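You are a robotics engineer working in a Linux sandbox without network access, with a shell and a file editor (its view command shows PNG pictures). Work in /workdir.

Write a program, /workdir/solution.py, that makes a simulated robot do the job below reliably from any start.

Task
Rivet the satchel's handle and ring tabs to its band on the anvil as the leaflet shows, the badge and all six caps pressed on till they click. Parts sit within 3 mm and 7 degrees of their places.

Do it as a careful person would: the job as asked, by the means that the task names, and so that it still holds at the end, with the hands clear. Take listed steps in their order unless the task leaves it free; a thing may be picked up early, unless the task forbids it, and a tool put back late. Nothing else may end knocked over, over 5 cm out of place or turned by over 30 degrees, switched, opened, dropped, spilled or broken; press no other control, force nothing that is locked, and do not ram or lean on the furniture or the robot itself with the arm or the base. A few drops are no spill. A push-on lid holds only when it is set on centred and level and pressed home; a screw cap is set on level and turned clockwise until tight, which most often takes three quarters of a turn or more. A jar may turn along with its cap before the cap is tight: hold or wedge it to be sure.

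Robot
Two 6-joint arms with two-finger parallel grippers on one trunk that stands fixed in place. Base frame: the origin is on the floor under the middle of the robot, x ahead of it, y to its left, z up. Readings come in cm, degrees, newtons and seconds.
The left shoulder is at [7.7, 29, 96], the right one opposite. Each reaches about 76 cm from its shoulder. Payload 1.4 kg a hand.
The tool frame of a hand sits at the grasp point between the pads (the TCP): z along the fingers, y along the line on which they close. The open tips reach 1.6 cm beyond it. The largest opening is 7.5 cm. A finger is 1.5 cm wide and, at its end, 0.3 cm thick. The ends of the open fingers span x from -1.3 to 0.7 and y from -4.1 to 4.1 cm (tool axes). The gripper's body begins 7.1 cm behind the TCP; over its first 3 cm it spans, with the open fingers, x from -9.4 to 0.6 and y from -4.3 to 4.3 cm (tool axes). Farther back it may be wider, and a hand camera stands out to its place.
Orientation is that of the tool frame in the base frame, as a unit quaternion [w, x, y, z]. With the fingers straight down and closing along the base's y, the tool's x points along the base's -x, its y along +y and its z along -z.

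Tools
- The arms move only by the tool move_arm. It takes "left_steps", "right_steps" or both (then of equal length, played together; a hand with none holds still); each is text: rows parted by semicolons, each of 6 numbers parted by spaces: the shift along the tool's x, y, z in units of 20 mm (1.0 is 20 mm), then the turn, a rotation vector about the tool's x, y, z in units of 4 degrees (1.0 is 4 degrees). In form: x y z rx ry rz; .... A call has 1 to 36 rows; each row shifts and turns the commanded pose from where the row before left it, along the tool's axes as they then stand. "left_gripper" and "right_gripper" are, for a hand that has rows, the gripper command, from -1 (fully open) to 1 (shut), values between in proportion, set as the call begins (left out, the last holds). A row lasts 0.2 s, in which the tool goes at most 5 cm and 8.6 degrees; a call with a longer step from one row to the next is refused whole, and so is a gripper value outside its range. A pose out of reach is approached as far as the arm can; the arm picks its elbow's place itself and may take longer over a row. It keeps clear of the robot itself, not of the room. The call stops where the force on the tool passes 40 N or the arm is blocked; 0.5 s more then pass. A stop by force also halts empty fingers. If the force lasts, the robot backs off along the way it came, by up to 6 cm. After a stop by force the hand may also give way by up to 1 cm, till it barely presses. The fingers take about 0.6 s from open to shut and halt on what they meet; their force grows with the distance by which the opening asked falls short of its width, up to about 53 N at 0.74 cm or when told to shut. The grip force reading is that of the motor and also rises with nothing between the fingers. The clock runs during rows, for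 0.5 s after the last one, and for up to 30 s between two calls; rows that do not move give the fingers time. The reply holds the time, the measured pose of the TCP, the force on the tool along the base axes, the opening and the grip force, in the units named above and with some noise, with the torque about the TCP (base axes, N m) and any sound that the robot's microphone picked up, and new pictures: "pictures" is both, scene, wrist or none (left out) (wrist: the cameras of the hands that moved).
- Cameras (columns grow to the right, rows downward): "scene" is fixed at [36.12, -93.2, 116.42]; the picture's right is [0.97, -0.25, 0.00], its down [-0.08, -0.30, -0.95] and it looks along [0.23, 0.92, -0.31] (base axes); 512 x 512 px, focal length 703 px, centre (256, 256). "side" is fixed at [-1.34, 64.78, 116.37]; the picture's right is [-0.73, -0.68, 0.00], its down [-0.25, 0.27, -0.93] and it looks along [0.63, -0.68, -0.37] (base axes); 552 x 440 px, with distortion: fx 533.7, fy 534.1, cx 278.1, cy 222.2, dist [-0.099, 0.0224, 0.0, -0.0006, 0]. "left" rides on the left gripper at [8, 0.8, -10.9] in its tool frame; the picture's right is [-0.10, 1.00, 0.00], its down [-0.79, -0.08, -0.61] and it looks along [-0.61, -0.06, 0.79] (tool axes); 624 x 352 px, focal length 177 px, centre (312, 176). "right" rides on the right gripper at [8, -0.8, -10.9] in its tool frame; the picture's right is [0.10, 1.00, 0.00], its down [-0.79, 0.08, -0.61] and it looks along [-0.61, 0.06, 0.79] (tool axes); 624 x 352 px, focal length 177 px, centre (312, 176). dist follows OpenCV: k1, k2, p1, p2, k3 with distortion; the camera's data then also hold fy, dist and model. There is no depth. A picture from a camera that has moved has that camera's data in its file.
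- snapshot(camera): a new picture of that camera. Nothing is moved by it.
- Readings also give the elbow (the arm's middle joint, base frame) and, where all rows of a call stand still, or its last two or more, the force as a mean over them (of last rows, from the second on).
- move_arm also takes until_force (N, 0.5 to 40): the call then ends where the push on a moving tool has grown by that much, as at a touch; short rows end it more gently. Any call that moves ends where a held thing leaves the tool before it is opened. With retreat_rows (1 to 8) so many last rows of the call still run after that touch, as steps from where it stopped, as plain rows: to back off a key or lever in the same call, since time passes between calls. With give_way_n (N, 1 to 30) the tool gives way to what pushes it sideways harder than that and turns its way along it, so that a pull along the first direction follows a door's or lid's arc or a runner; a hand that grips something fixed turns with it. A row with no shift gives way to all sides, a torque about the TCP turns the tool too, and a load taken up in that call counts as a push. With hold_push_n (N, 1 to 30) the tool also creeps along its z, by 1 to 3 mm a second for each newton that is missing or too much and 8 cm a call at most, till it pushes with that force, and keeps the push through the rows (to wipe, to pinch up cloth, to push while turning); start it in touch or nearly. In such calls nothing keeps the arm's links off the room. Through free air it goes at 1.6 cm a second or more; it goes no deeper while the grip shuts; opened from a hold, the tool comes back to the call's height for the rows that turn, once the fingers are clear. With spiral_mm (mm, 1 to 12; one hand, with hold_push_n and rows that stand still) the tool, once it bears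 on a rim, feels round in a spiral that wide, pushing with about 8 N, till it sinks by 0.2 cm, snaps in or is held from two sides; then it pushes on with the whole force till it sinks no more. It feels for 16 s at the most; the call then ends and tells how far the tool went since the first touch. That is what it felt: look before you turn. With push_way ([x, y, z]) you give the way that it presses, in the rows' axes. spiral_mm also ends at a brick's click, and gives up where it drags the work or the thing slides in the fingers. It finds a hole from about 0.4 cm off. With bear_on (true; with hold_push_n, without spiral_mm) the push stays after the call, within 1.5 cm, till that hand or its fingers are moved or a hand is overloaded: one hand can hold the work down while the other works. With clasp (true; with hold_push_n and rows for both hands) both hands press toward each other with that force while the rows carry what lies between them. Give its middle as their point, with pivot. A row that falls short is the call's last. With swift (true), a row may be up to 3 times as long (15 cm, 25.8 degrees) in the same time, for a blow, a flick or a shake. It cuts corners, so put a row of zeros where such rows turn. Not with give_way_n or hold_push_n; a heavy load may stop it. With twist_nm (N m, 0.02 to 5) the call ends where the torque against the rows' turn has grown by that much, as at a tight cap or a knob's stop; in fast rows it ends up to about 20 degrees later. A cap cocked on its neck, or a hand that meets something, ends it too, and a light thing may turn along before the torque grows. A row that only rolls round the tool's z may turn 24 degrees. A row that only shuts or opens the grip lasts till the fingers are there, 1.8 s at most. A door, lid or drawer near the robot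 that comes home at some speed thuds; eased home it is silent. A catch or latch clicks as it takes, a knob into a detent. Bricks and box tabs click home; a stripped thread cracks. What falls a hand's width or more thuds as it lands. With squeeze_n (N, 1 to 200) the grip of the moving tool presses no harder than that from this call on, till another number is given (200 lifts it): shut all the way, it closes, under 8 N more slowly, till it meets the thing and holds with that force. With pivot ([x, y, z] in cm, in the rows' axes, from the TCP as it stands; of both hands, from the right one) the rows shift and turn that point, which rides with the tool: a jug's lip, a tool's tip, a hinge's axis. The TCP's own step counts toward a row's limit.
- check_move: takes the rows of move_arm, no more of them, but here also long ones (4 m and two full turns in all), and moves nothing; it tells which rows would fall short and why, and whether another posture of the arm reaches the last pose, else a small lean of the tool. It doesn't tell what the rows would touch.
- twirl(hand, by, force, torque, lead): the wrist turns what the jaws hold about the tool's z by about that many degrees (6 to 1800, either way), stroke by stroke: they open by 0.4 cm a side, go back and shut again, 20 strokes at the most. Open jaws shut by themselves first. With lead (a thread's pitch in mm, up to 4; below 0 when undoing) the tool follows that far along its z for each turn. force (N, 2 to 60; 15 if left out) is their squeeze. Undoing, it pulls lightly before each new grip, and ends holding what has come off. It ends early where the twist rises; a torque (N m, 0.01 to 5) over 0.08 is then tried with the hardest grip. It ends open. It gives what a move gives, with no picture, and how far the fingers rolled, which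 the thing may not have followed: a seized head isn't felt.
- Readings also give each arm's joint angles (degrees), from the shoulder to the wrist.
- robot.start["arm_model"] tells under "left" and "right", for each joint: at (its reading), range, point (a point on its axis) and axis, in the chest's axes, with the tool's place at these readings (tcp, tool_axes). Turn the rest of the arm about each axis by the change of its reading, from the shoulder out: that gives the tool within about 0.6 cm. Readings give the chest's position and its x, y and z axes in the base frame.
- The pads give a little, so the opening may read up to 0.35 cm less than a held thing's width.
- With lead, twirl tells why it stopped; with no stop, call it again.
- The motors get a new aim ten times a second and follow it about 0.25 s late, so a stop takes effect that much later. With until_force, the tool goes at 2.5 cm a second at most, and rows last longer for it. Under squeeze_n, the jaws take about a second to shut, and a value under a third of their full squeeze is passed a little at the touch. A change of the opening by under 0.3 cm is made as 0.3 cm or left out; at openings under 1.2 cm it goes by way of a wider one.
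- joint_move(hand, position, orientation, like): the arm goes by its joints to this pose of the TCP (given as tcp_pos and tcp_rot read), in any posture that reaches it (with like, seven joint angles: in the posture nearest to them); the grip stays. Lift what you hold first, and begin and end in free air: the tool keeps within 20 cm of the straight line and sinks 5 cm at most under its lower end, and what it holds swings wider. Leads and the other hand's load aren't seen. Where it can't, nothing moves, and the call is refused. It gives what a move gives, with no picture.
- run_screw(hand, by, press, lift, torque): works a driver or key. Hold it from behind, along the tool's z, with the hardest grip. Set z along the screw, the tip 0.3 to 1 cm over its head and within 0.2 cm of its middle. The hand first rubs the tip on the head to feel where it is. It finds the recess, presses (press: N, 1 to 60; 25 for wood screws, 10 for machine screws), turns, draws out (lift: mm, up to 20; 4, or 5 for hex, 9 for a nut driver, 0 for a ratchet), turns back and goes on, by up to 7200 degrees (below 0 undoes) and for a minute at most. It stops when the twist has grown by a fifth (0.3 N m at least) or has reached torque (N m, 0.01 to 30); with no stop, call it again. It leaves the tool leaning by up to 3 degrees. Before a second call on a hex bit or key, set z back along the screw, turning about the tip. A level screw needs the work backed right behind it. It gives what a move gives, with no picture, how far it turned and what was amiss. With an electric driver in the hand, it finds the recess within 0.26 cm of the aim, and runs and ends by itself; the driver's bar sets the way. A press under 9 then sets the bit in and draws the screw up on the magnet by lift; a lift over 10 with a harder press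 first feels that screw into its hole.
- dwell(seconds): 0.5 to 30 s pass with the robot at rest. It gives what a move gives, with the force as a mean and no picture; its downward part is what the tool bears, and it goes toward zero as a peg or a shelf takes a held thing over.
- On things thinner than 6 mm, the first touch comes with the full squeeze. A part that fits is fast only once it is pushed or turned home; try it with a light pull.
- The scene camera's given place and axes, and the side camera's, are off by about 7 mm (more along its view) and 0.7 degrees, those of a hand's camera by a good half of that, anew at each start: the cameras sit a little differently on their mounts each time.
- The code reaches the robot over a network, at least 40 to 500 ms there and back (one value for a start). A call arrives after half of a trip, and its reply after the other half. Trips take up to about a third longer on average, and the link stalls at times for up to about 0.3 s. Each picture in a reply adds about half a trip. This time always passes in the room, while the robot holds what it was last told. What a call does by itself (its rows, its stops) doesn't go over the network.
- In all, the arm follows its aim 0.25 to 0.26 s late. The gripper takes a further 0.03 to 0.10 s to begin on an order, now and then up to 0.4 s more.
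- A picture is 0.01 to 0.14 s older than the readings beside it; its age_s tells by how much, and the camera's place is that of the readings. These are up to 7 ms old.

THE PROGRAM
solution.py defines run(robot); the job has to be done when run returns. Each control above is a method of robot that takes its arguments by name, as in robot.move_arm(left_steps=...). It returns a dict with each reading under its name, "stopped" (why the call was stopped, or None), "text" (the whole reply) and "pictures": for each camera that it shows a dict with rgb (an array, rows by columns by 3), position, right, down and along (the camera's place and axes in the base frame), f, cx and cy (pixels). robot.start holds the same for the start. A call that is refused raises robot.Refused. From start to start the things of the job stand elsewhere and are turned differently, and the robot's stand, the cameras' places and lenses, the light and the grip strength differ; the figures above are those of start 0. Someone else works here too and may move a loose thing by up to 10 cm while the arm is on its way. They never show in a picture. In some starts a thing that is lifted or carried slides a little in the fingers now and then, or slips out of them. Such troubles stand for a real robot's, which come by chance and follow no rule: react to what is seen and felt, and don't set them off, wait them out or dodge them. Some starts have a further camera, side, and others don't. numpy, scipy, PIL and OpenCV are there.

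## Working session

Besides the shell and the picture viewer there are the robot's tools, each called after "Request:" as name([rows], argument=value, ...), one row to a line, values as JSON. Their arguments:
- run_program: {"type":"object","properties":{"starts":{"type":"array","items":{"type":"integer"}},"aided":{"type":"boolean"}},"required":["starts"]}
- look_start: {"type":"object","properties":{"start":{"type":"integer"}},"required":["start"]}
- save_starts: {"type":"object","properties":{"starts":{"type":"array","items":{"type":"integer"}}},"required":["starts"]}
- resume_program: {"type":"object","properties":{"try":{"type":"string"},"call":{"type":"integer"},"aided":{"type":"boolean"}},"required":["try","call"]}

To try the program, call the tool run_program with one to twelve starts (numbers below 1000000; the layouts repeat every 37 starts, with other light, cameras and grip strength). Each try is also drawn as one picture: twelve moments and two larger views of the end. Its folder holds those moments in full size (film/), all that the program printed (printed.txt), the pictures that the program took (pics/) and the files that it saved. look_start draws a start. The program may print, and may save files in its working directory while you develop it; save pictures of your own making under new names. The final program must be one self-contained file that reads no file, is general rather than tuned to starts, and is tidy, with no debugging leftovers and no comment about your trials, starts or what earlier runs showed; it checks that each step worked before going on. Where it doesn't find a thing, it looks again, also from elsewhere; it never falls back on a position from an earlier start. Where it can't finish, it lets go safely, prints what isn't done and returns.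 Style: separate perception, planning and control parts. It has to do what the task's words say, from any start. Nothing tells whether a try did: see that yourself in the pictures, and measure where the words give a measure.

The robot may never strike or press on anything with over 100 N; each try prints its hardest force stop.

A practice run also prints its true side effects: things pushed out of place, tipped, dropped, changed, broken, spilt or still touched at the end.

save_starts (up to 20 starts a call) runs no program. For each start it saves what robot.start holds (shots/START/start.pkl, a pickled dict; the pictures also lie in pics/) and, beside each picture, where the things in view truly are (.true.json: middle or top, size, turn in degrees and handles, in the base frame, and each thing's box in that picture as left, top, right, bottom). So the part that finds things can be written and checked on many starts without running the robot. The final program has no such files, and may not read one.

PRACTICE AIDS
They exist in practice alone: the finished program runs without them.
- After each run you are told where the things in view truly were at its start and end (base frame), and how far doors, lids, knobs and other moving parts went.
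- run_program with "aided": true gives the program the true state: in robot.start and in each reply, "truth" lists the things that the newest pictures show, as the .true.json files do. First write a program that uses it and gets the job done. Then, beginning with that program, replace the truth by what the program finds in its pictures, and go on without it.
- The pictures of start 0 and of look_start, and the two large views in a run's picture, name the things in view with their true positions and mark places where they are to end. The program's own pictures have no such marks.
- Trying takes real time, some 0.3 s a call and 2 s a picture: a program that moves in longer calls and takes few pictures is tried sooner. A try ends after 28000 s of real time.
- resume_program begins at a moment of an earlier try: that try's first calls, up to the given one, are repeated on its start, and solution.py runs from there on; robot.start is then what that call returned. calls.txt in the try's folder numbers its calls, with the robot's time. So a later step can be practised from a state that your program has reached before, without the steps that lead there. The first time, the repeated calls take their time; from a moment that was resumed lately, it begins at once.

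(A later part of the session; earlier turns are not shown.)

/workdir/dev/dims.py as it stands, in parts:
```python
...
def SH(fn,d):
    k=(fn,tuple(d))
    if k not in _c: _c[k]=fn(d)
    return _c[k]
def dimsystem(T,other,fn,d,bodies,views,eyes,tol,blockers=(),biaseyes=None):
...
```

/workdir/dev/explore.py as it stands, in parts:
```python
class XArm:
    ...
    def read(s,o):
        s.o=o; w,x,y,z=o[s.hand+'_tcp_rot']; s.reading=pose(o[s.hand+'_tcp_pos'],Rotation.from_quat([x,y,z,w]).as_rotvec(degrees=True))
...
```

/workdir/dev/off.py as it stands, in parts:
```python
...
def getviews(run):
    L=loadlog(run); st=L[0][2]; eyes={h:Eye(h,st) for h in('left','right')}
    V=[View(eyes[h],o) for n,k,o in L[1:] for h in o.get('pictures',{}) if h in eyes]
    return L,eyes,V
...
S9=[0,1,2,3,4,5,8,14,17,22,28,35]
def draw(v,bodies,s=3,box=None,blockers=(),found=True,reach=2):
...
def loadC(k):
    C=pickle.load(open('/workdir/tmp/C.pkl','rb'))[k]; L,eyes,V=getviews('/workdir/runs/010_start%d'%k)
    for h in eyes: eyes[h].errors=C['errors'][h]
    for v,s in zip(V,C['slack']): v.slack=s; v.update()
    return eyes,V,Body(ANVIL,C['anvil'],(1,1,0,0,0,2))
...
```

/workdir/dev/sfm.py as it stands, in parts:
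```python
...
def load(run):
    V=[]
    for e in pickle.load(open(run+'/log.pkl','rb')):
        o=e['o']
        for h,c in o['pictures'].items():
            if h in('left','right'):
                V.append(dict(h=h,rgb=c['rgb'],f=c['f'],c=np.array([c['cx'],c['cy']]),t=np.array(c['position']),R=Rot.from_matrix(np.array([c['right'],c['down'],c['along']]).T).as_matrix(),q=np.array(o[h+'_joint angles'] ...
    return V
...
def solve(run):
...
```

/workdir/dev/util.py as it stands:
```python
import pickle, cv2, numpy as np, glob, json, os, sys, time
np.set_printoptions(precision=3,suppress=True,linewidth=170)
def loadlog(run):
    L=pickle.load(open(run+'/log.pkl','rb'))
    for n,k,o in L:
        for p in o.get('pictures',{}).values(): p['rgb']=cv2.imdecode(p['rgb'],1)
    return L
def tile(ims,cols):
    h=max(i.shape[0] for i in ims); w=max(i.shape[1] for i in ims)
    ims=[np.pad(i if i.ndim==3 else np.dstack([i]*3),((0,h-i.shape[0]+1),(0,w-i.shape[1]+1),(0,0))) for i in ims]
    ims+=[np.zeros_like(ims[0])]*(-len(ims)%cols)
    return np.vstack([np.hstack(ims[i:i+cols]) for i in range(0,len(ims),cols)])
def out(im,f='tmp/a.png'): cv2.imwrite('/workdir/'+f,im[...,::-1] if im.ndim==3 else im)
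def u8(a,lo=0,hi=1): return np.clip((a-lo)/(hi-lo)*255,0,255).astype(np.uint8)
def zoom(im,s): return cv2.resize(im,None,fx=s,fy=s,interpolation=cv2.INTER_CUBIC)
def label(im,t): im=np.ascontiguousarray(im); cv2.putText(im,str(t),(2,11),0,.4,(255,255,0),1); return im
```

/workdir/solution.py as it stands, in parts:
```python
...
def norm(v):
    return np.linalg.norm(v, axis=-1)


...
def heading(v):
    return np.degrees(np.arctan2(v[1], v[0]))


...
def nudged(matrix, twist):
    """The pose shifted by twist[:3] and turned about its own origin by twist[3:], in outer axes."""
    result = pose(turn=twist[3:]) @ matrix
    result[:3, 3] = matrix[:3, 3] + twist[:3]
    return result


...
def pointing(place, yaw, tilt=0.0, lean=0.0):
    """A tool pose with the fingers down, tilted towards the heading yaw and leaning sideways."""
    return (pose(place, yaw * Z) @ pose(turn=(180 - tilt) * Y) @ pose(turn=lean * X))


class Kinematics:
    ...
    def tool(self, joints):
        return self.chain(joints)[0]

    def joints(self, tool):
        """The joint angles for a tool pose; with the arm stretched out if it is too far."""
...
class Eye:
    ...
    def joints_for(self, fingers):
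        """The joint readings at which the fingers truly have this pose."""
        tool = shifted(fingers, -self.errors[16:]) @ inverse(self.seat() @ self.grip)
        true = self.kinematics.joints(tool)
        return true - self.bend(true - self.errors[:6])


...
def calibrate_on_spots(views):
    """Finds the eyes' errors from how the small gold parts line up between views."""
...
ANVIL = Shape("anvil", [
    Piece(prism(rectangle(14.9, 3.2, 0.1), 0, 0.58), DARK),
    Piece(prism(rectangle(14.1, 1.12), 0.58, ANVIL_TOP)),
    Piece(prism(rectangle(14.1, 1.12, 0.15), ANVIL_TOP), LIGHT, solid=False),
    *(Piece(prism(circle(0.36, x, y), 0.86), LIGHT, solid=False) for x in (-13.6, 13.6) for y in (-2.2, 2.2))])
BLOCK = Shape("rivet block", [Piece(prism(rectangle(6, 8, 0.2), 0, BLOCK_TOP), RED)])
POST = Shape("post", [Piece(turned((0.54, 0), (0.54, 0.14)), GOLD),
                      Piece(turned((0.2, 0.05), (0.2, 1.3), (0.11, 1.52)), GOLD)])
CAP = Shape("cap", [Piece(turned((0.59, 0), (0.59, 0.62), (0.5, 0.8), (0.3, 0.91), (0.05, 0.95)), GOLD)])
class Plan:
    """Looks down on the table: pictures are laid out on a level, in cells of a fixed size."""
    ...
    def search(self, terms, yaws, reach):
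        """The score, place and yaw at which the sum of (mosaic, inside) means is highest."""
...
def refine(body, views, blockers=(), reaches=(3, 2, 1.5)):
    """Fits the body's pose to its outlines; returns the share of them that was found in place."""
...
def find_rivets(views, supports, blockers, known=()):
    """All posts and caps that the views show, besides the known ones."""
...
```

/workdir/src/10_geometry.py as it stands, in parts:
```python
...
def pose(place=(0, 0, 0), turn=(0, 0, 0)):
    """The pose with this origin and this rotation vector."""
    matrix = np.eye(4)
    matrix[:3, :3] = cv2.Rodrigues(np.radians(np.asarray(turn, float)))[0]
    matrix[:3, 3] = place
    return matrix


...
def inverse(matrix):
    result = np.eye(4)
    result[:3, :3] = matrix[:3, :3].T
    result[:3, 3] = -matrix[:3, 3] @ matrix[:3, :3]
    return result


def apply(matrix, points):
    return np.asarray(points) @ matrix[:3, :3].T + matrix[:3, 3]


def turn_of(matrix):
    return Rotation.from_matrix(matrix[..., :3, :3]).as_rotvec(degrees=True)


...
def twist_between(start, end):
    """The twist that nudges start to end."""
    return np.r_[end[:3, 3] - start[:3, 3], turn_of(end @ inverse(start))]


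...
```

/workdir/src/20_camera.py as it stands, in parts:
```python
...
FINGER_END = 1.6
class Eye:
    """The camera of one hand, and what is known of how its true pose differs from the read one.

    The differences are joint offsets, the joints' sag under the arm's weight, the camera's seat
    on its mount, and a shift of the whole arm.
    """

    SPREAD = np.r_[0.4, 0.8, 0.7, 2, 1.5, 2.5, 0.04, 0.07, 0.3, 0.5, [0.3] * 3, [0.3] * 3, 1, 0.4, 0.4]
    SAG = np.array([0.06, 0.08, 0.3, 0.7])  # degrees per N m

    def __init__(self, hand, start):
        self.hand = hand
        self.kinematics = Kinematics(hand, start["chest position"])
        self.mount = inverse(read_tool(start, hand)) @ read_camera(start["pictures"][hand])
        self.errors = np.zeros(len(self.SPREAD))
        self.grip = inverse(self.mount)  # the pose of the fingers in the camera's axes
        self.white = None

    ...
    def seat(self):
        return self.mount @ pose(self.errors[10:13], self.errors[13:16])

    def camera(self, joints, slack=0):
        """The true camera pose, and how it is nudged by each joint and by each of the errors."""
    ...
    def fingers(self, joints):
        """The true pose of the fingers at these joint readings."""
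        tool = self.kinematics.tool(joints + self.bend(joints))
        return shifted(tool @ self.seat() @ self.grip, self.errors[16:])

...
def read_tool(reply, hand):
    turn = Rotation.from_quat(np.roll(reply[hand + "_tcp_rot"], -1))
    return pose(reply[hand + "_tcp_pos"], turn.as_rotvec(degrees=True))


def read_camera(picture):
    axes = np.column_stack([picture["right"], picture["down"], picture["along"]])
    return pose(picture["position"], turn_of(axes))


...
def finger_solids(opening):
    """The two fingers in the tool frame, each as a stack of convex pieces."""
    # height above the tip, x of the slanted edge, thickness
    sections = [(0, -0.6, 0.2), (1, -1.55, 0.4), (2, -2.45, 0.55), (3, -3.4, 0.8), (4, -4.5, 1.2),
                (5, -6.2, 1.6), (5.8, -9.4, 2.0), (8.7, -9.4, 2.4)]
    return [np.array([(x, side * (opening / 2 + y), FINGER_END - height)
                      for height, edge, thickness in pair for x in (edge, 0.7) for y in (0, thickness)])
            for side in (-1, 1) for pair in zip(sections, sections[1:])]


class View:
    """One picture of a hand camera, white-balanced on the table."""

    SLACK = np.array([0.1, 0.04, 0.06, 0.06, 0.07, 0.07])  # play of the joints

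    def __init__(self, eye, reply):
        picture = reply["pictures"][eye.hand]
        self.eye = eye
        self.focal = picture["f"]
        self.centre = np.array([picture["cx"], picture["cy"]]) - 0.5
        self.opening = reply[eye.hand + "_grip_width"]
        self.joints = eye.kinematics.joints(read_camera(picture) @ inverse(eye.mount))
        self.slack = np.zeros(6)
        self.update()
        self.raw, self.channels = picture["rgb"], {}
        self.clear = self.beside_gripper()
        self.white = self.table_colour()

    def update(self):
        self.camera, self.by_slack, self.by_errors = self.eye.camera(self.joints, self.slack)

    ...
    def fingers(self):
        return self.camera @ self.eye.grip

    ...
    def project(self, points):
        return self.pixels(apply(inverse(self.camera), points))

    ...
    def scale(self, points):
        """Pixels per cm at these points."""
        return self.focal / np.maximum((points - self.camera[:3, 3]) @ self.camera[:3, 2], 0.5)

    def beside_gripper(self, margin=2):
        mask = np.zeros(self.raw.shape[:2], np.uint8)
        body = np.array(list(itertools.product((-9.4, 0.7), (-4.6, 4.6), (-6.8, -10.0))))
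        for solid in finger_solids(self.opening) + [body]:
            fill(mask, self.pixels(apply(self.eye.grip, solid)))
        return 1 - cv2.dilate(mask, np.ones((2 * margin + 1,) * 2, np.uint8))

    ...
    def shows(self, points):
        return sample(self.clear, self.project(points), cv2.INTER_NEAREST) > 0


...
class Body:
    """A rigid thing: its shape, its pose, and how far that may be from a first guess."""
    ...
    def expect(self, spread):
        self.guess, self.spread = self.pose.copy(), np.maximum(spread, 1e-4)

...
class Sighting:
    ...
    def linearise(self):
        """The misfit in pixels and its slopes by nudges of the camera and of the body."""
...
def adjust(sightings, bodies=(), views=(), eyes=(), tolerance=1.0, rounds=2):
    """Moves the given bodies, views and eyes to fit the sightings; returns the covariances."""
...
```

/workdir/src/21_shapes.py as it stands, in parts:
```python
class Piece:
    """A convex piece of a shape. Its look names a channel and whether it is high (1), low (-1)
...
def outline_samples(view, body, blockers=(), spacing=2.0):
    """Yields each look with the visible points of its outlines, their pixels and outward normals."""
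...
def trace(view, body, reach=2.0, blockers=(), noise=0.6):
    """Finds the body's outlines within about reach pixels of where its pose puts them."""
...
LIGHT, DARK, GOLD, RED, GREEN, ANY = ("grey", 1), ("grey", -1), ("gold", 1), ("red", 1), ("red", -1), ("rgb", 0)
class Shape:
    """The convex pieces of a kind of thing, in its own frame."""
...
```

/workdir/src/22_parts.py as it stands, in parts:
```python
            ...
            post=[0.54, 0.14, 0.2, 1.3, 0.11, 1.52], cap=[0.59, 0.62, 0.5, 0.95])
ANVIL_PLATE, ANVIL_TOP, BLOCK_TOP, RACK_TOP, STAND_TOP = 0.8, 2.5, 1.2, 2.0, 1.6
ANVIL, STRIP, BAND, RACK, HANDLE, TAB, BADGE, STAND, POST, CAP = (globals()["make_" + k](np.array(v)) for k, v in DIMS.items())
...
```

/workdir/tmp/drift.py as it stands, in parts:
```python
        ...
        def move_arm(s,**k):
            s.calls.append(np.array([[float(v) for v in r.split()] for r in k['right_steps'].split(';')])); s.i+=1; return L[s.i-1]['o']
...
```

View /workdir/tmp/a.png

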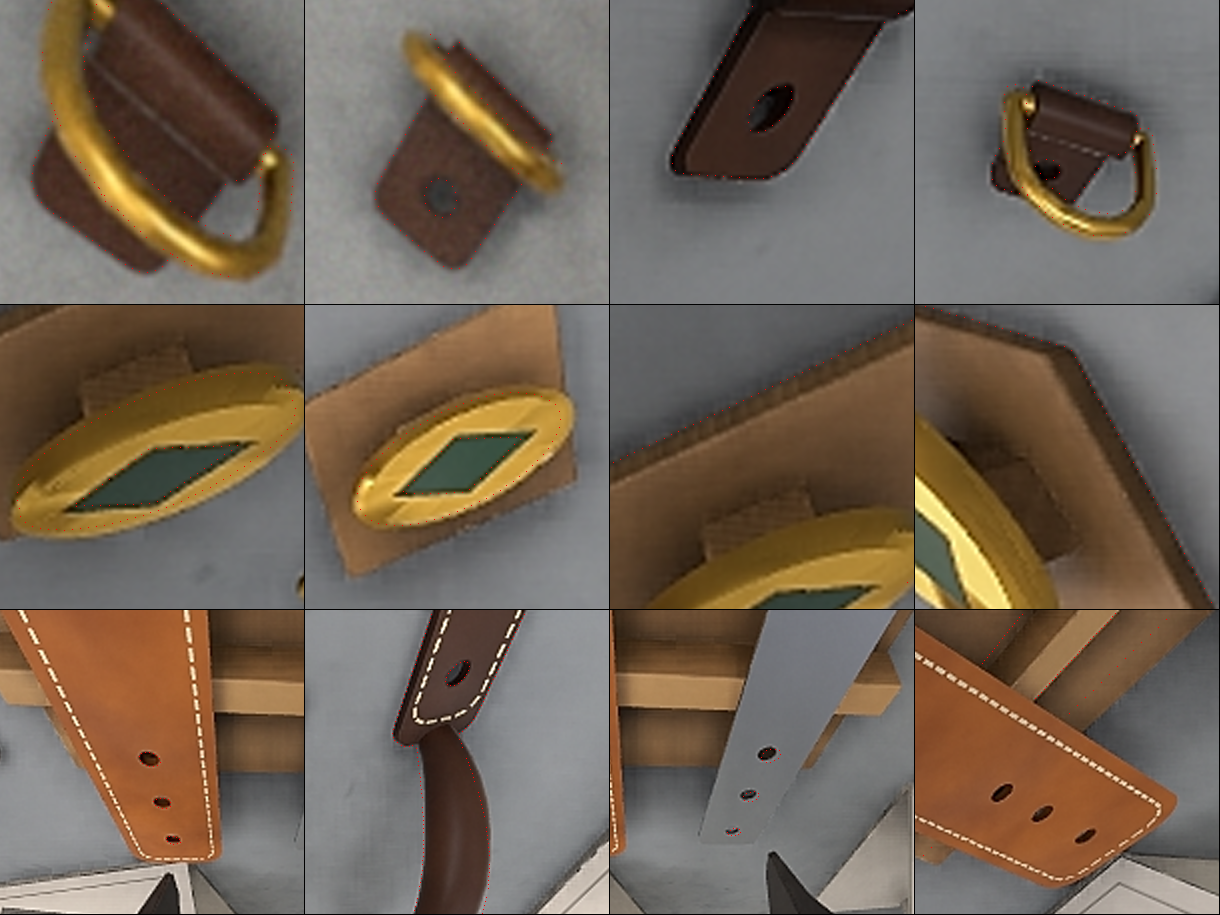

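```bash
cd /workdir; cat >> dev/off.py <<'E'
SHAPES={s.name:s for s in (ANVIL,STRIP,BAND,RACK,HANDLE,TAB,BADGE,STAND,POST,CAP,BLOCK)}
def loadB(k):
    eyes,V,A=loadC(k); C=pickle.load(open('/workdir/tmp/C.pkl','rb'))[k]
    return eyes,V,[Body(SHAPES[n],p,s) for n,p,s in C['bodies']]
def infront(v,b,sc=5): return b.shape.radius>5 or (v.shows(b.place) and v.scale(b.place)>sc and (b.place-v.camera[:3,3])@v.camera[:3,2]>3)
E
cat > tmp/fd.py <<'E'
exec(open('/workdir/dev/off.py').read()); exec(open('/workdir/dev/dims.py').read())
D={k:loadB(k) for k in (2,4,22)}
NM=dict(tab='ring tab',stand='badge stand')
for name in sys.argv[1:]:
    fn=globals()['make_'+name]; d=np.array(DIMS[name],float); d0=d.copy(); nm=NM.get(name,name)
    for it,r in enumerate((3,2,2,1.5)):
        H=np.eye(len(d))/.3**2; g=H@(d-d0); res=[]
        for k,(eyes,V,B) in D.items():
            bs=[b for b in B if b.shape.name==nm and b.pose[2,2]>.9]
            for b in bs:
                b.shape=SH(fn,d); b.expect((1,1,.15,.3,.3,4*(name not in('post','cap'))))
                p=apply(b.pose,b.shape.middle)
                vs=sorted([v for v in V if infront(v,b,8 if b.shape.radius<5 else 0) and v.shows(apply(b.pose,b.shape.corners)).mean()>.3],key=lambda v:-v.scale(p) if (p-v.camera[:3,3])@v.camera[:3,2]>3 else 0)[:14]
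                if len(vs)<3: continue
                T=[trace(v,b,r*(1+(v.scale(p)>20)),B) for v in vs]; T=[t for t in T if len(t.points)>3]; adjust(T,[b],vs,tolerance=r/2)
                h,gg,_=dimsystem(T,[],fn,d,[b],vs,[],r/2); H+=h; g+=gg; res+=[abs(t.linearise()[0]) for t in T]
        d=d-np.linalg.solve(H,g)
    print(name,'%.2f'%np.median(np.concatenate(res)),d.round(3).tolist(),flush=True)
E
(python3 tmp/fd.py anvil strip band rack stand post > tmp/o1 2>&1 &  python3 tmp/fd.py tab badge cap handle > tmp/o2 2>&1; wait); cat tmp/o1 tmp/o2
```

```text
anvil 0.09 [14.869, 3.191, 0.609, 14.09, 1.119, 2.508, 13.59, 2.221, 0.906]
strip 0.16 [13.406, 1.385, 0.593, 7.5, 9.605, 12.113, 0.286]
band 0.24 [14.198, 2.033, 1.07, 7.487, 9.585, 12.084, 0.279, 1.098, 0.196]
rack 0.23 [8.886, 6.488, 0.581, 0.452, 6.198, 5.56]
stand 0.14 [2.414, 1.814, 0.363]
post 0.27 [0.52, 0.121, 0.178, 1.355, 0.115, 1.479]
tab 0.20 [0.926, 0.993, 0.342, 0.28, 1.576, 0.432, 1.578, 1.328, 0.414, 1.529, 1.291, 0.168]
badge 0.34 [1.959, 0.879, 0.34, 0.725, 0.66, 1.052, 0.452, 0.502]
cap 0.23 [0.567, 0.65, 0.483, 0.925]
handle 0.25 [10.561, 5.613, 1.163, 0.356, 7.488, 9.595, 0.28, 6.259, 0.486, -0.004, 4.456, 0.467, 0.862, 0.484, 0.855]
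```

```bash
cd /workdir; python3 - <<'E'
s=open('src/22_parts.py').read()
a=s.index('DIMS ='); b=s.index('ANVIL_PLATE,')
s=s[:a]+'''DIMS = dict(anvil=[14.87, 3.19, 0.6, 14.09, 1.12, 2.5, 13.6, 2.2, 0.9], strip=[13.4, 1.39, 0.6, 7.5, 9.6, 12.1, 0.285],
            band=[14.2, 2.03, 1.05, 7.5, 9.6, 12.1, 0.28, 1.1, 0.2], rack=[8.9, 6.5, 0.55, 0.45, 6.2, 5.55],
            handle=[10.58, 5.6, 1.17, 0.35, 7.5, 9.6, 0.28, 6.26, 0.49, 0.0, 4.46, 0.47, 0.86, 0.48, 0.86],
            tab=[0.92, 1.0, 0.34, 0.28, 1.58, 0.43, 1.58, 1.33, 0.41, 1.53, 1.3, 0.17],
            badge=[1.96, 0.88, 0.34, 0.73, 0.66, 1.05, 0.45, 0.5], stand=[2.41, 1.81, 0.37],
            post=[0.53, 0.13, 0.18, 1.36, 0.11, 1.5], cap=[0.57, 0.65, 0.48, 0.93])
'''+s[b:]
open('src/22_parts.py','w').write(s)
E
cat > tmp/t3.py <<'E'
exec(open('/workdir/dev/off.py').read())
L=pickle.load(open('runs/008_start5/log.pkl','rb')); print(len(L))
ims=[]
for e in L:
    o=e['o']; 
    for h,p in o.get('pictures',{}).items():
        if h in('left','right'): print(h,o[h+'_grip_width'],end='; '); ims.append((h,o[h+'_grip_width'],p['rgb']))
sel=[i for i in ims if i[0]=='left']
out(tile([zoom(i[2][135:255,232:392],4) for i in sel[::2][:6]],2))
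E
python3 tmp/t3.py
```

```text
45
right 7.5; right 6.4; right 5.3; right 4.09; right 2.99; right 1.89; right 1.3; right 0.79; right 0.0; right 1.5; right 3.7; right 7.5; left 7.5; left 6.4; left 5.3; left 4.09; left 2.99; left 1.89; left 1.3; left 0.79; left 0.0; left 1.5; left 3.7; left 7.5; right 0.0; right 0.0; right 0.0; right 0.0; right 0.0; 
```

View /workdir/tmp/a.png

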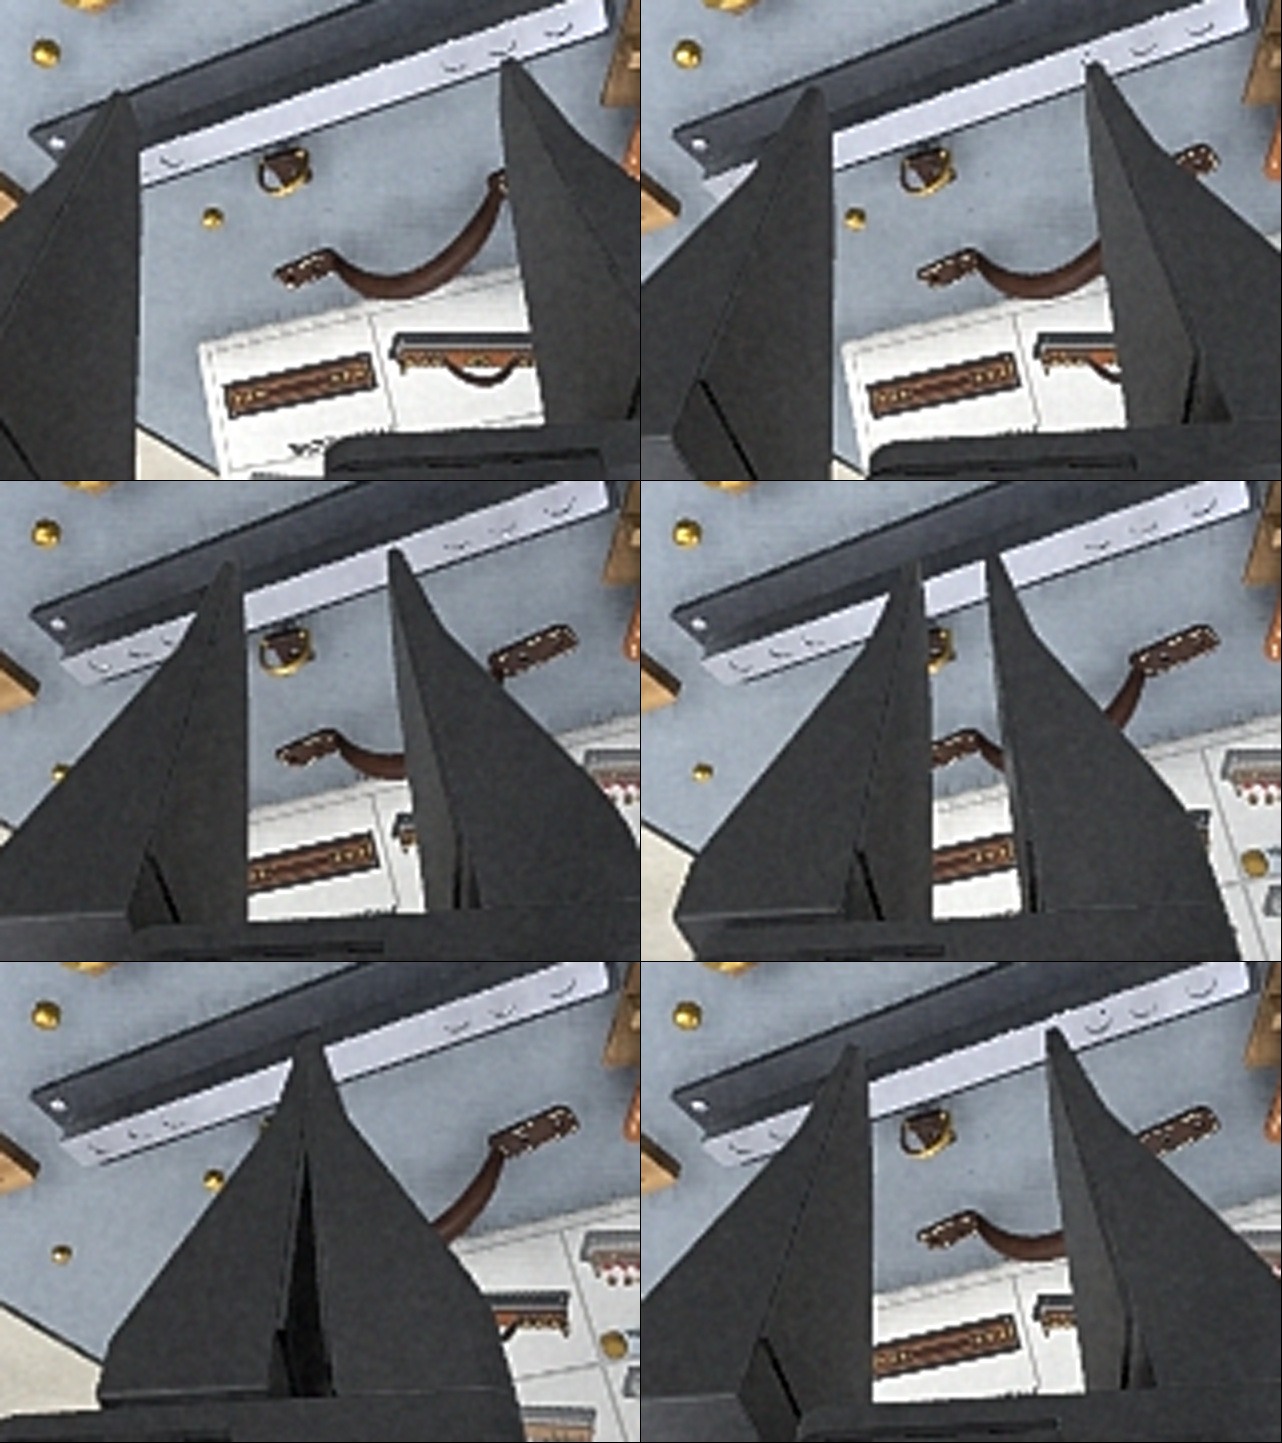

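```bash
cd /workdir; cat > tmp/ff.py <<'E'
exec(open('/workdir/dev/off.py').read())
import copy
from scipy.optimize import least_squares
def fshape(d,w):
    sec=[(0,d[0],d[1],d[2]),(d[3],d[4],d[5],d[6]),(5,d[7],d[8],d[9])]
    return Shape('f',[Piece([(x,s*(w/2+y),1.6-h) for h,e,i,t in pr for x in(e,.7) for y in(i,t)],DARK) for s in(-1,1) for pr in zip(sec,sec[1:])])
L=pickle.load(open('runs/008_start5/log.pkl','rb')); st=pickle.load(open('shots/5/start.pkl','rb'))
G=[]
for h in('left','right'):
    e=Eye(h,st); G.append([View(e,x['o']) for x in L if h in x['o'].get('pictures',{})][:12])
for k in S9:
    _,eyes,V=getviews('runs/009_start%d'%k)
    for h in eyes: G.append([v for v in V if v.eye.hand==h][1:4])
d=np.array([-.6,0,.17,2.5,-2.9,.05,.62,-6.2,.2,1.6]); BB=[]
for vs in G:
    b=Body(None,np.eye(4),[.4]*3+[.5]*3); b.holder=vs[0].eye; BB.append(b)
    for v in vs: v.clear[:]=1
def tr_(v,b,d,r):
    b.shape=fshape(d,v.opening); s=trace(v,b,r); k=s.points[:,2]>-3.0
    s.points,s.directions,s.offsets,s.noise=s.points[k],s.directions[k],s.offsets[k],s.noise[k]; return s
def pts(v,b,d):
    b.shape=fshape(d,v.opening); o=list(outline_samples(v,b,spacing=.7)); return [np.vstack([x[i] for x in o]) for i in(1,2,3)]
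from scipy.spatial import cKDTree
for it,r in enumerate((10,6,3,2,1.5,1.5,1.5)):
    H=np.eye(10)/.3**2; g=np.zeros(10); res=[]
    for vs,b in zip(G,BB):
        T=[tr_(v,b,d,r) for v in vs]; adjust(T,[b],tolerance=r/2)
        if it<2: continue
        J=[];R=[];W=[]
        for s in T:
            m,_,bb=s.linearise(); uv=s.view.project(apply(s.view.fingers@b.pose,s.points)); jd=[]
            for k in range(10):
                P,U,N=pts(s.view,b,d+.01*np.eye(10)[k]); dist,i=cKDTree(np.c_[U,N*3]).query(np.c_[uv,s.directions*3]); jd.append(np.sum((U[i]-uv)*s.directions,1)/.01*(dist<.6))
            J.append(np.c_[np.array(jd).T,bb]); R.append(m); W.append(s.noise**-2/(1+(m/(r/3))**2))
        J,R,W=np.vstack(J),np.concatenate(R),np.concatenate(W); h=J.T@(J*W[:,None]); gg=J.T@(W*R); h[10:,10:]+=np.diag(b.spread**-2.); gg[10:]+=twist_between(b.guess,b.pose)/b.spread**2
        K=np.linalg.solve(h[10:,10:],np.c_[h[10:,:10],gg[10:]]); H+=h[:10,:10]-h[:10,10:]@K[:,:10]; g+=gg[:10]-h[:10,10:]@K[:,10]; res.append(np.median(abs(R)))
    if it>=2: d=d-np.linalg.solve(H,g); print(d.round(3),np.mean(res),flush=True)
tw=np.array([twist_between(np.eye(4),b.pose) for b in BB]); print(tw[:6].round(2),tw.mean(0),tw.std(0))
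ims=[]
for i,j in((0,0),(0,5),(1,3),(7,0)):
    v=G[i][j]; b=BB[i]; b.shape=fshape(d,v.opening); ims.append(draw(v,[b],6,(252,140,372,210)))
out(tile(ims,2))
E
time python3 tmp/ff.py
```

```text
[-0.622 -0.022  0.219  2.619 -3.034  0.077  0.669 -6.156  0.418  1.629] 0.45718069174376114
[-0.615 -0.019  0.232  2.645 -2.982  0.076  0.689 -6.018  0.427  1.648] 0.15006276269431743
[-0.583 -0.009  0.25   2.641 -2.905  0.079  0.715 -5.499  0.34   1.693] 0.11700817303374687
[-0.561 -0.001  0.26   2.638 -2.839  0.077  0.731 -5.257  0.3    1.714] 0.10272374813728045
[-0.544  0.004  0.266  2.644 -2.812  0.078  0.742 -5.106  0.277  1.727] 0.09603440791231102
[[ 0.1  -0.1  -0.29 -0.15  0.3   0.07]
 [-0.02  0.35 -0.08  0.12 -0.17 -0.22]
 [-0.47  0.09  0.56 -0.22 -0.38  0.25]
 [-0.08 -0.04 -0.35  0.07  0.05 -0.15]
 [-0.19 -0.1   0.04  0.11 -0.19  0.03]
 [ 0.2  -0.14  0.15  0.2  -0.26 -0.28]] [-0.02   0.062 -0.162  0.014 -0.115 -0.004] [0.311 0.224 0.392 0.192 0.238 0.275]
real	0m13.488s
user	0m13.469s
sys	0m0.224s
```

View /workdir/tmp/a.png

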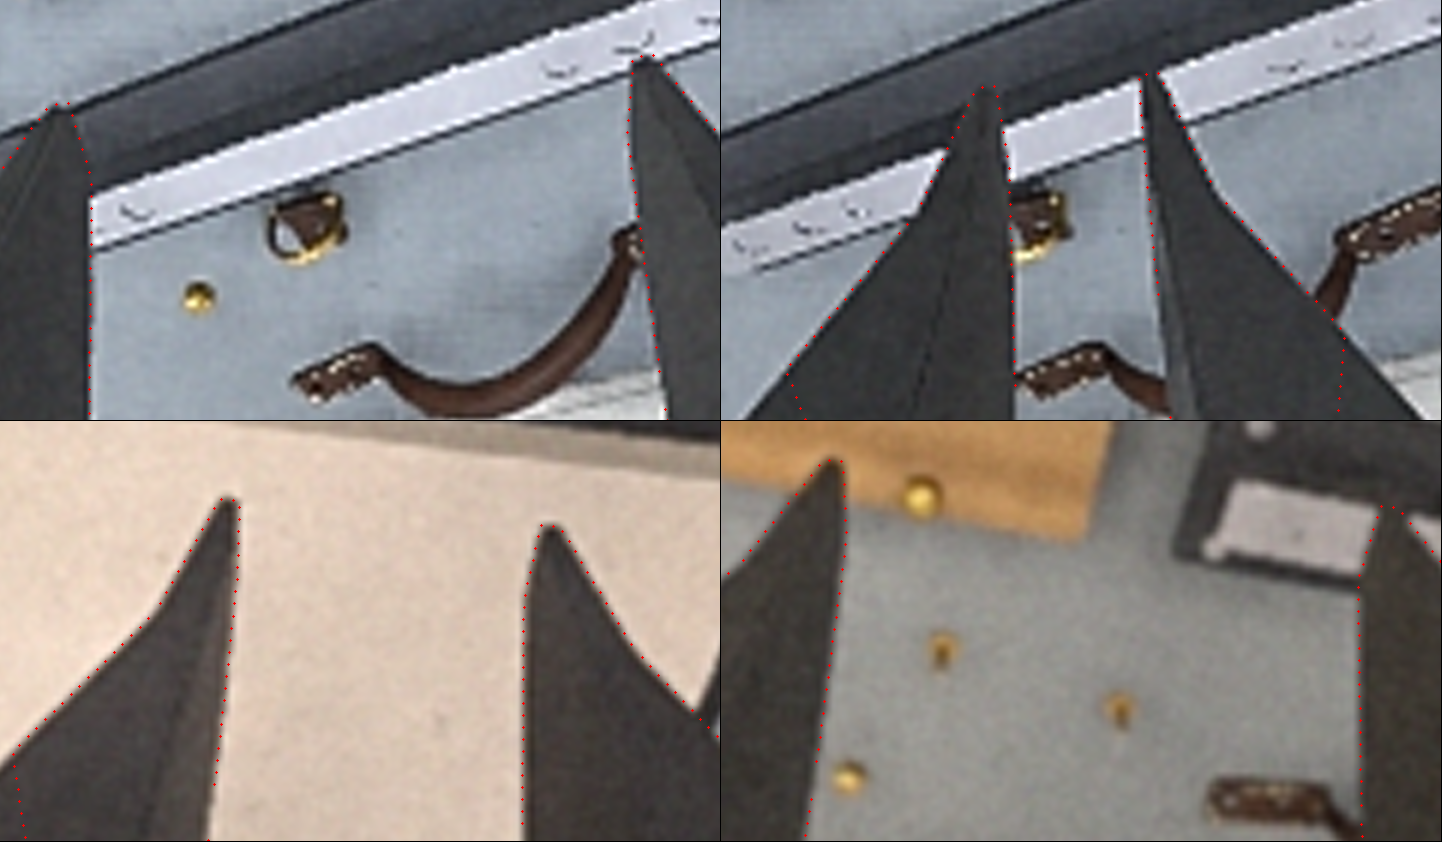

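```bash
cd /workdir; sed -i 's/(10,6,3,2,1.5,1.5,1.5)/(10,6,3,2)+(1.5,)*12/' tmp/ff.py; cat >> tmp/ff.py <<'E'
C=pickle.load(open('tmp/C.pkl','rb'))
for k in (2,4,22):
    for j,h in enumerate(('left','right')):
        b=BB[2+2*S9.index(k)+j]; e=b.holder; m=inverse(e.mount)@inverse(e.grip@b.pose); print(k,h,m[:3,3].round(2),turn_of(m).round(2),C[k]['errors'][h][10:16].round(2))
E
python3 tmp/ff.py | tail -16
```

```text
[-0.519  0.007  0.273  2.643 -2.775  0.074  0.749 -5.029  0.268  1.736] 0.0941365612000557
[-0.519  0.007  0.273  2.643 -2.774  0.074  0.749 -5.028  0.268  1.736] 0.0937316450796671
[-0.519  0.007  0.273  2.643 -2.774  0.074  0.749 -5.029  0.268  1.737] 0.0937906800399315
[-0.519  0.007  0.273  2.644 -2.775  0.074  0.749 -5.029  0.268  1.736] 0.09370913311813102
[[ 0.07 -0.1  -0.26 -0.21  0.39 -0.04]
 [-0.05  0.36 -0.05  0.2  -0.02 -0.1 ]
 [-0.49  0.09  0.6  -0.26 -0.22  0.2 ]
 [-0.11 -0.03 -0.32  0.16  0.1  -0.01]
 [-0.21 -0.11  0.08 -0.02 -0.03 -0.16]
 [ 0.17 -0.13  0.2   0.28 -0.15 -0.17]] [-0.046  0.062 -0.122  0.016  0.001  0.   ] [0.312 0.226 0.393 0.201 0.237 0.211]
2 left [-0.13 -0.59  0.56] [-0.63 -0.   -0.38] [ 0.03 -0.59  0.5  -0.53 -0.26 -0.19]
2 right [-0.37  0.3  -0.44] [-0.04  0.03  0.17] [-0.39  0.23 -0.48 -0.38 -0.23 -0.01]
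4 left [-0.28  0.19  0.18] [ 0.19  0.13 -0.41] [-0.19  0.24  0.16  0.16 -0.02 -0.  ]
4 right [ 0.03 -0.15  1.09] [-0.15 -0.27 -0.27] [-0.01 -0.05  1.11 -0.02 -0.22 -0.15]
22 left [-0.53 -0.38 -0.66] [ 0.26 -0.19  0.13] [-0.56 -0.32 -0.71  0.2  -0.29 -0.12]
22 right [-0.25  0.19  0.23] [-0.08 -0.08  0.39] [-0.3   0.37  0.23 -0.1   0.16  0.14]
```

```bash
cd /workdir; python3 - <<'E'
s=open('src/20_camera.py').read()
s=s.replace('''    SPREAD = np.r_[0.4, 0.8, 0.7, 2, 1.5, 2.5, 0.04, 0.07, 0.3, 0.5, [0.3] * 3, [0.3] * 3, 1, 0.4, 0.4]''','''    SPREAD = np.r_[0.4, 0.8, 0.7, 2, 1.5, 2.5, 0.04, 0.07, 0.3, 0.5, [0.08] * 3, [0.2] * 3, 1, 0.4, 0.4]''')
s=s.replace('''        self.mount = inverse(read_tool(start, hand)) @ read_camera(start["pictures"][hand])
        self.errors = np.zeros(len(self.SPREAD))
        self.grip = inverse(self.mount)  # the pose of the fingers in the camera's axes
''','''        self.read_mount = inverse(read_tool(start, hand)) @ read_camera(start["pictures"][hand])
        self.grip = inverse(self.read_mount)  # the pose of the fingers in the camera's axes
        self.errors = np.zeros(len(self.SPREAD))
''')
s=s.replace("return self.mount @ pose(self.errors[10:13]","return inverse(self.grip) @ pose(self.errors[10:13]").replace("inverse(eye.mount))","inverse(eye.read_mount))")
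a=s.index('    # height above the tip, x of'); b=s.index('class View')
s=s[:a]+'''    # height above the tip, x of the slanted edge, y of the inner and of the outer face
    sections = [(0, -0.52, 0.0, 0.27), (2.64, -2.77, 0.07, 0.75), (5, -5.03, 0.27, 1.74),
                (5.8, -9.4, 0.3, 2.1), (8.7, -9.4, 0.3, 2.5)]
    return [np.array([(x, side * (opening / 2 + y), FINGER_END - height)
                      for height, edge, *faces in pair for x in (edge, 0.7) for y in faces])
            for pair in zip(sections, sections[1:]) for side in (-1, 1)]


'''+s[b:]
open('src/20_camera.py','w').write(s)
E
cat > src/24_scene.py <<'E'


def fit_fingers(eye, views):
    """Finds where the fingers are in the camera's axes, from their dark outlines."""
    fingers = Body(None, np.eye(4), [0.4] * 3 + [0.25] * 3)
    fingers.holder = eye
    for reach in (10, 6, 3, 2, 1.5):
        sightings = []
        for view in views:
            view.clear = np.ones_like(view.clear)
            fingers.shape = Shape("fingers", [Piece(solid, DARK) for solid in finger_solids(view.opening)[:4]])
            sightings.append(trace(view, fingers, reach))
            sightings[-1].noise = np.where(sightings[-1].points[:, 2] > -3, sightings[-1].noise, np.inf)
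        adjust(sightings, [fingers], tolerance=reach / 2.5)
    eye.grip = eye.grip @ fingers.pose
    for view in views:
        view.update()
        view.clear = view.beside_gripper()
E
cat > tmp/t3.py <<'E'
exec(open('/workdir/dev/off.py').read())
# systematic kinematic model: refit with all bodies
C=pickle.load(open('tmp/C.pkl','rb'))
for k in (2,4,22):
    eyes,V,B=loadB(k)
    for e in eyes.values(): fit_fingers(e,[v for v in V[:20] if v.eye is e]); e.errors[10:16]=0
    for v in V: v.update(); v.clear=v.beside_gripper()
    B=[b for b in B if b.shape.name not in('post','cap','rack','rivet block')]
    for r in (4,3,2,1.5):
        T=[trace(v,b,r,B,noise=1) for v in V for b in B if infront(v,b)]; T=[t for t in T if len(t.points)]
        adjust(T,B,V,list(eyes.values()),tolerance=r/3)
    print(k,' '.join('%s %.2f'%(b.shape.name,np.median(np.concatenate([abs(s.linearise()[0]) for s in T if s.body is b]))) for b in B))
    for e in eyes.values():
        sl=np.array([v.slack for v in V if v.eye is e]); dd=np.array([(v.fingers-e.fingers(v.joints))[:3,3] for v in V if v.eye is e]); print(e.errors.round(2),'\n   slack sd',sl.std(0).round(2),'finger sd',dd.std(0).round(3))
    C[k]=dict(errors={h:e.errors for h,e in eyes.items()},grip={h:e.grip for h,e in eyes.items()},slack=[v.slack for v in V],anvil=B[0].pose,bodies=[(b.shape.name,b.pose,b.spread) for b in B])
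pickle.dump(C,open('tmp/C.pkl','wb'))
E
time python3 tmp/t3.py; sed -i "s/for h in eyes: eyes\[h\].errors=C\['errors'\]\[h\]/for h in eyes: eyes[h].errors=C['errors'][h]; eyes[h].grip=C['grip'][h]/" dev/off.py
```

```text
2 anvil 0.16 band 0.39 handle 0.34 ring tab 0.30 ring tab 0.32 badge 0.53 strip 0.27 badge stand 0.29
[-0.59 -1.12  0.99  3.48 -1.83 -1.79  0.01 -0.13  0.32  0.58  0.06  0.01 -0.03  0.13  0.03 -0.07  0.76 -0.   -0.25] 
   slack sd [0.1  0.08 0.11 0.05 0.18 0.09] finger sd [0.087 0.079 0.095]
[-0.39 -1.1   1.48  0.05  0.58  3.    0.02 -0.19  0.34  0.1  -0.01  0.06 -0.06 -0.08 -0.14 -0.06 -0.98  0.05  0.22] 
   slack sd [0.1  0.03 0.04 0.04 0.06 0.07] finger sd [0.061 0.052 0.033]
4 anvil 0.10 band 0.30 handle 0.30 ring tab 0.26 ring tab 0.27 badge 0.40 strip 0.26 badge stand 0.18
[-0.22 -0.77  0.18 -1.37  0.3   1.81  0.   -0.05  0.18  0.35  0.    0.08 -0.01  0.06  0.1   0.06 -0.83 -0.05  0.11] 
   slack sd [0.09 0.03 0.05 0.04 0.07 0.04] finger sd [0.047 0.061 0.043]
[-0.25 -1.06  0.76 -2.44  0.39  1.45  0.    0.02  0.04 -0.32 -0.03  0.12  0.01  0.16  0.01  0.06 -0.8  -0.    0.3 ] 
   slack sd [0.08 0.04 0.05 0.03 0.13 0.06] finger sd [0.042 0.074 0.049]
22 anvil 0.13 band 0.32 handle 0.31 ring tab 0.29 ring tab 0.30 badge 0.41 strip 0.24 badge stand 0.19
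[-0.18 -0.65 -0.33  1.51 -0.48  2.2   0.   -0.06  0.09  0.34 -0.01  0.08 -0.05  0.02 -0.15 -0.11  0.14  0.06 -0.2 ] 
   slack sd [0.11 0.03 0.04 0.04 0.06 0.04] finger sd [0.045 0.083 0.041]
[-0.1  -1.01  0.53 -1.66  0.11 -3.78  0.   -0.12 -0.07 -0.17  0.02  0.2   0.    0.05  0.01 -0.06 -1.06 -0.09 -0.11] 
   slack sd [0.1  0.04 0.05 0.03 0.11 0.07] finger sd [0.043 0.083 0.048]
real	0m28.910s
user	0m30.555s
sys	0m0.759s
```

```bash
cd /workdir; cat > src/40_arm.py <<'E'


# =============================================================================================
# Control
# =============================================================================================


class Arm:
    """Moves one arm. Targets are true poses of the fingers; the aim is what the motors are told."""

    FRICTION = np.array([0.15, 0.45, 0.45, 0.3, 0.25, 0.3])  # how far the joints trail their aim

    def __init__(self, robot, hand):
        self.robot, self.hand = robot, hand
        self.eye = Eye(hand, robot.start)
        self.kinematics = self.eye.kinematics
        self.drift = np.zeros(6)  # the slack of the joints in the latest pictures
        self.note(robot.start)
        self.aim = self.kinematics.tool(self.joints)

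    def note(self, reply):
        self.reply = reply
        self.joints = self.kinematics.joints(read_tool(reply, self.hand))
        self.opening = reply[self.hand + "_grip_width"]
        self.force = np.array(reply.get(self.hand + "_mean force", reply[self.hand + "_ft_force"]))

    @property
    def fingers(self):
        return self.eye.fingers(self.joints + self.drift)

    def command(self, target):
        return self.kinematics.tool(self.eye.joints_for(target) - self.drift)

    def row(self, aim):
        """The row that takes the aim there, rounded as the robot rounds it."""
        step = inverse(self.aim) @ aim
        shift, turn = step[:3, 3].round(2), turn_of(step).round(2)
        self.aim = self.aim @ pose(shift, turn)
        return " ".join("%g" % value for value in np.r_[shift / 2, turn / 4])

    def play(self, aims, opening=None, look=False, **options):
        """Plays the aims, one a row; tells whether all of them were played."""
        if opening is not None:
            options[self.hand + "_gripper"] = float(np.clip(1 - opening / 3.75, -1, 1))
        for first in range(0, len(aims), 36):
            if look and first + 36 >= len(aims):
                options["pictures"] = "wrist"
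            options[self.hand + "_steps"] = ";".join(self.row(aim) for aim in aims[first:first + 36])
            self.note(self.robot.move_arm(**options))
            if self.reply["stopped"] or "out of reach" in self.reply["text"]:
                self.aim = self.kinematics.tool(self.joints)
                return False
        return True

    def way(self, aim, start=None, pace=3.5):
        """Aims that lead there with all joints turning evenly; pace is in cm a row."""
        start = self.aim if start is None else start
        first, last = self.kinematics.joints(start), self.kinematics.joints(aim)
        twist = twist_between(start, aim)
        count = int(max(norm(twist[:3]) / pace, norm(twist[3:]) / 6.5, abs(last - first).max() / 6)) + 1
        return [self.kinematics.tool(first + (last - first) * (k + 1) / count) for k in range(count)]

    def line(self, aim, start=None, pace=1.0):
        """Aims that lead there in a straight line."""
        start = self.aim if start is None else start
        twist = twist_between(start, aim)
        count = int(max(norm(twist[:3]) / pace, norm(twist[3:]) / 5)) + 1
        return [nudged(start, twist * (k + 1) / count) for k in range(count)]

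    def view(self):
        if self.hand not in self.reply["pictures"]:
            self.note(self.robot.snapshot(camera=self.hand))
        return View(self.eye, self.reply)
E
cat > dev/harness.py <<'E'

# ---- dev harness ----
import pickle as _pk, os as _os, time as _time, traceback as _tb, glob as _glob
np.set_printoptions(precision=2,suppress=True,linewidth=200)
class Recorder:
    def __init__(s, robot, n0=0):
        s.r = robot; s.start = robot.start; s.Refused = robot.Refused; s.log = [('start', {}, s.slim(robot.start))]; s.n=n0
    def slim(s, o):
        o = dict(o); o['pictures'] = {k: dict(v, rgb=cv2.imencode('.png', v['rgb'])[1]) for k, v in o.get('pictures', {}).items()}
        return o
    def __getattr__(s, name):
        if name.startswith('__'): raise AttributeError(name)
        f = getattr(s.r, name)
        def call(**k):
            s.n+=1
            try: o = f(**k)
            except s.Refused as e:
                s.log.append((name, k, {'refused': str(e)})); raise
            s.log.append((name, k, s.slim(o))); return o
        return call
    def save(s): _pk.dump(s.log, open('log.pkl', 'wb'))
def _shapes(): return {k:v for k,v in globals().items() if isinstance(v,Shape) and k.isupper()}
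class _P(_pk.Pickler):
    def persistent_id(s,o):
        if isinstance(o,Shape):
            for k,v in _shapes().items():
                if v is o: return ('shape',k)
        if isinstance(o,type) and globals().get(o.__name__) is o and o.__module__==Eye.__module__: return ('class',o.__name__)
        if isinstance(o,Recorder): return ('robot',)
        if isinstance(o,np.ndarray) and o.shape[:2]==(352,624):
            if o.dtype!=np.uint8: return ('none',)
            return ('png',id(o),cv2.imencode('.png',o)[1].tobytes())
        if isinstance(o,np.ndarray) and o.size>300000: return ('none',)
def dump(obj,f): _P(open(f,'wb')).dump(obj)
def load(f,robot=None):
    class U(_pk.Unpickler):
        def persistent_load(s,p):
            if p[0] in('shape','class'): return globals()[p[1]]
            if p[0]=='png': return cv2.imdecode(np.frombuffer(p[2],np.uint8),-1)
            return robot if p[0]=='robot' else None
    return U(open(f,'rb')).load()
View.__getstate__=lambda s:dict(s.__dict__,channels={})
E
cat > dev/x1.py <<'E'

TOUR={'right':[(30,-20,96,20,0,0),(40,-10,92,10,0,0),(48,-13,89,20,14,0),(42,-10,87,70,5,0),(42,-27,88,80,5,0),(36,-18,90,30,0,24),(36,-16,89,20,0,-24),(38,-14,88,-45,0,0),(25,-12,88,0,-8,0),(27,-28,88,-10,0,0)],
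      'left':[(30,18,96,-20,0,0),(40,10,92,-10,0,0),(48,13,89,-20,14,0),(42,10,87,-70,5,0),(44,29,88,-70,5,0),(36,18,90,-30,0,-24),(36,16,89,-20,0,24),(38,20,88,45,0,0),(25,12,88,0,-8,0),(29,32,88,10,0,0)]}
def park(a): a.play(a.way(pointing((24,42*-a.kinematics.sign,98),20*-a.kinematics.sign)))
def run(robot):
    robot=Recorder(robot)
    A={h:Arm(robot,h) for h in('left','right')}; V=[]; park(A['left'])
    for h in('right','left'):
        a=A[h]
        for x,y,z,*r in TOUR[h]:
            T=pointing((x,y,z),*r); a.play(a.way(T)+[T]*2,look=True); V.append(a.view())
        park(a); fit_fingers(a.eye,V[-10:])
    eyes=[a.eye for a in A.values()]; flat=(1,1,0,0,0,4)
    marks,S=calibrate_on_spots(V); an=Body(ANVIL,Plan(V,.25,(22,-36),(72,42)).search(*PATTERNS[ANVIL])[0][1],flat); refine(an,V,reaches=(4,3))
    for r in (3,2,1.5): adjust(S+[trace(v,an,r,noise=1) for v in V],[an]+marks,V,eyes,tolerance=r/3)
    P=Plan(V,.2); B=[an]
    for sh,n in((BLOCK,1),(BAND,1),(HANDLE,1),(TAB,2),(BADGE,1)):
        for sc,F in P.search(*PATTERNS[sh],n): B.append(Body(sh,F,flat))
    band=B[2].pose; side=np.sign(band[1,1]); B[6].pose[2,3]=75.42; B[6].expect(flat); badge=B[6].pose
    B+=[Body(STRIP,band@pose((0,6.7*side,0)),flat),Body(RACK,band@pose((0,3.25*side,-2)),flat),Body(STAND,badge@pose((0,0,-1.42)),flat)]
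    for b in B[1:]: refine(b,V,B,(4,3,2))
    big=[B[0],B[1],B[2],B[3],B[7]]
    for r in (2,1.5): adjust(S+[trace(v,b,r,B,noise=1) for v in V for b in big],big+marks,V,eyes,tolerance=r/3)
    for b in B[4:7]+B[8:]: refine(b,V,B,(2,1.5))
    R=find_rivets(V,B[:2],B[:8])
    for b in B+R: print(b.shape.name,b.place,round(heading(b.pose[:3,0])),round(b.pose[2,2],1))
    dump(dict(A=A,V=V,B=B,R=R,n=robot.n),'state.pkl'); print('n',robot.n)
    robot.save()
E
cat src/*.py dev/harness.py dev/x1.py > solution.py; python3 -c "import solution"
```

```text
(no output)
```

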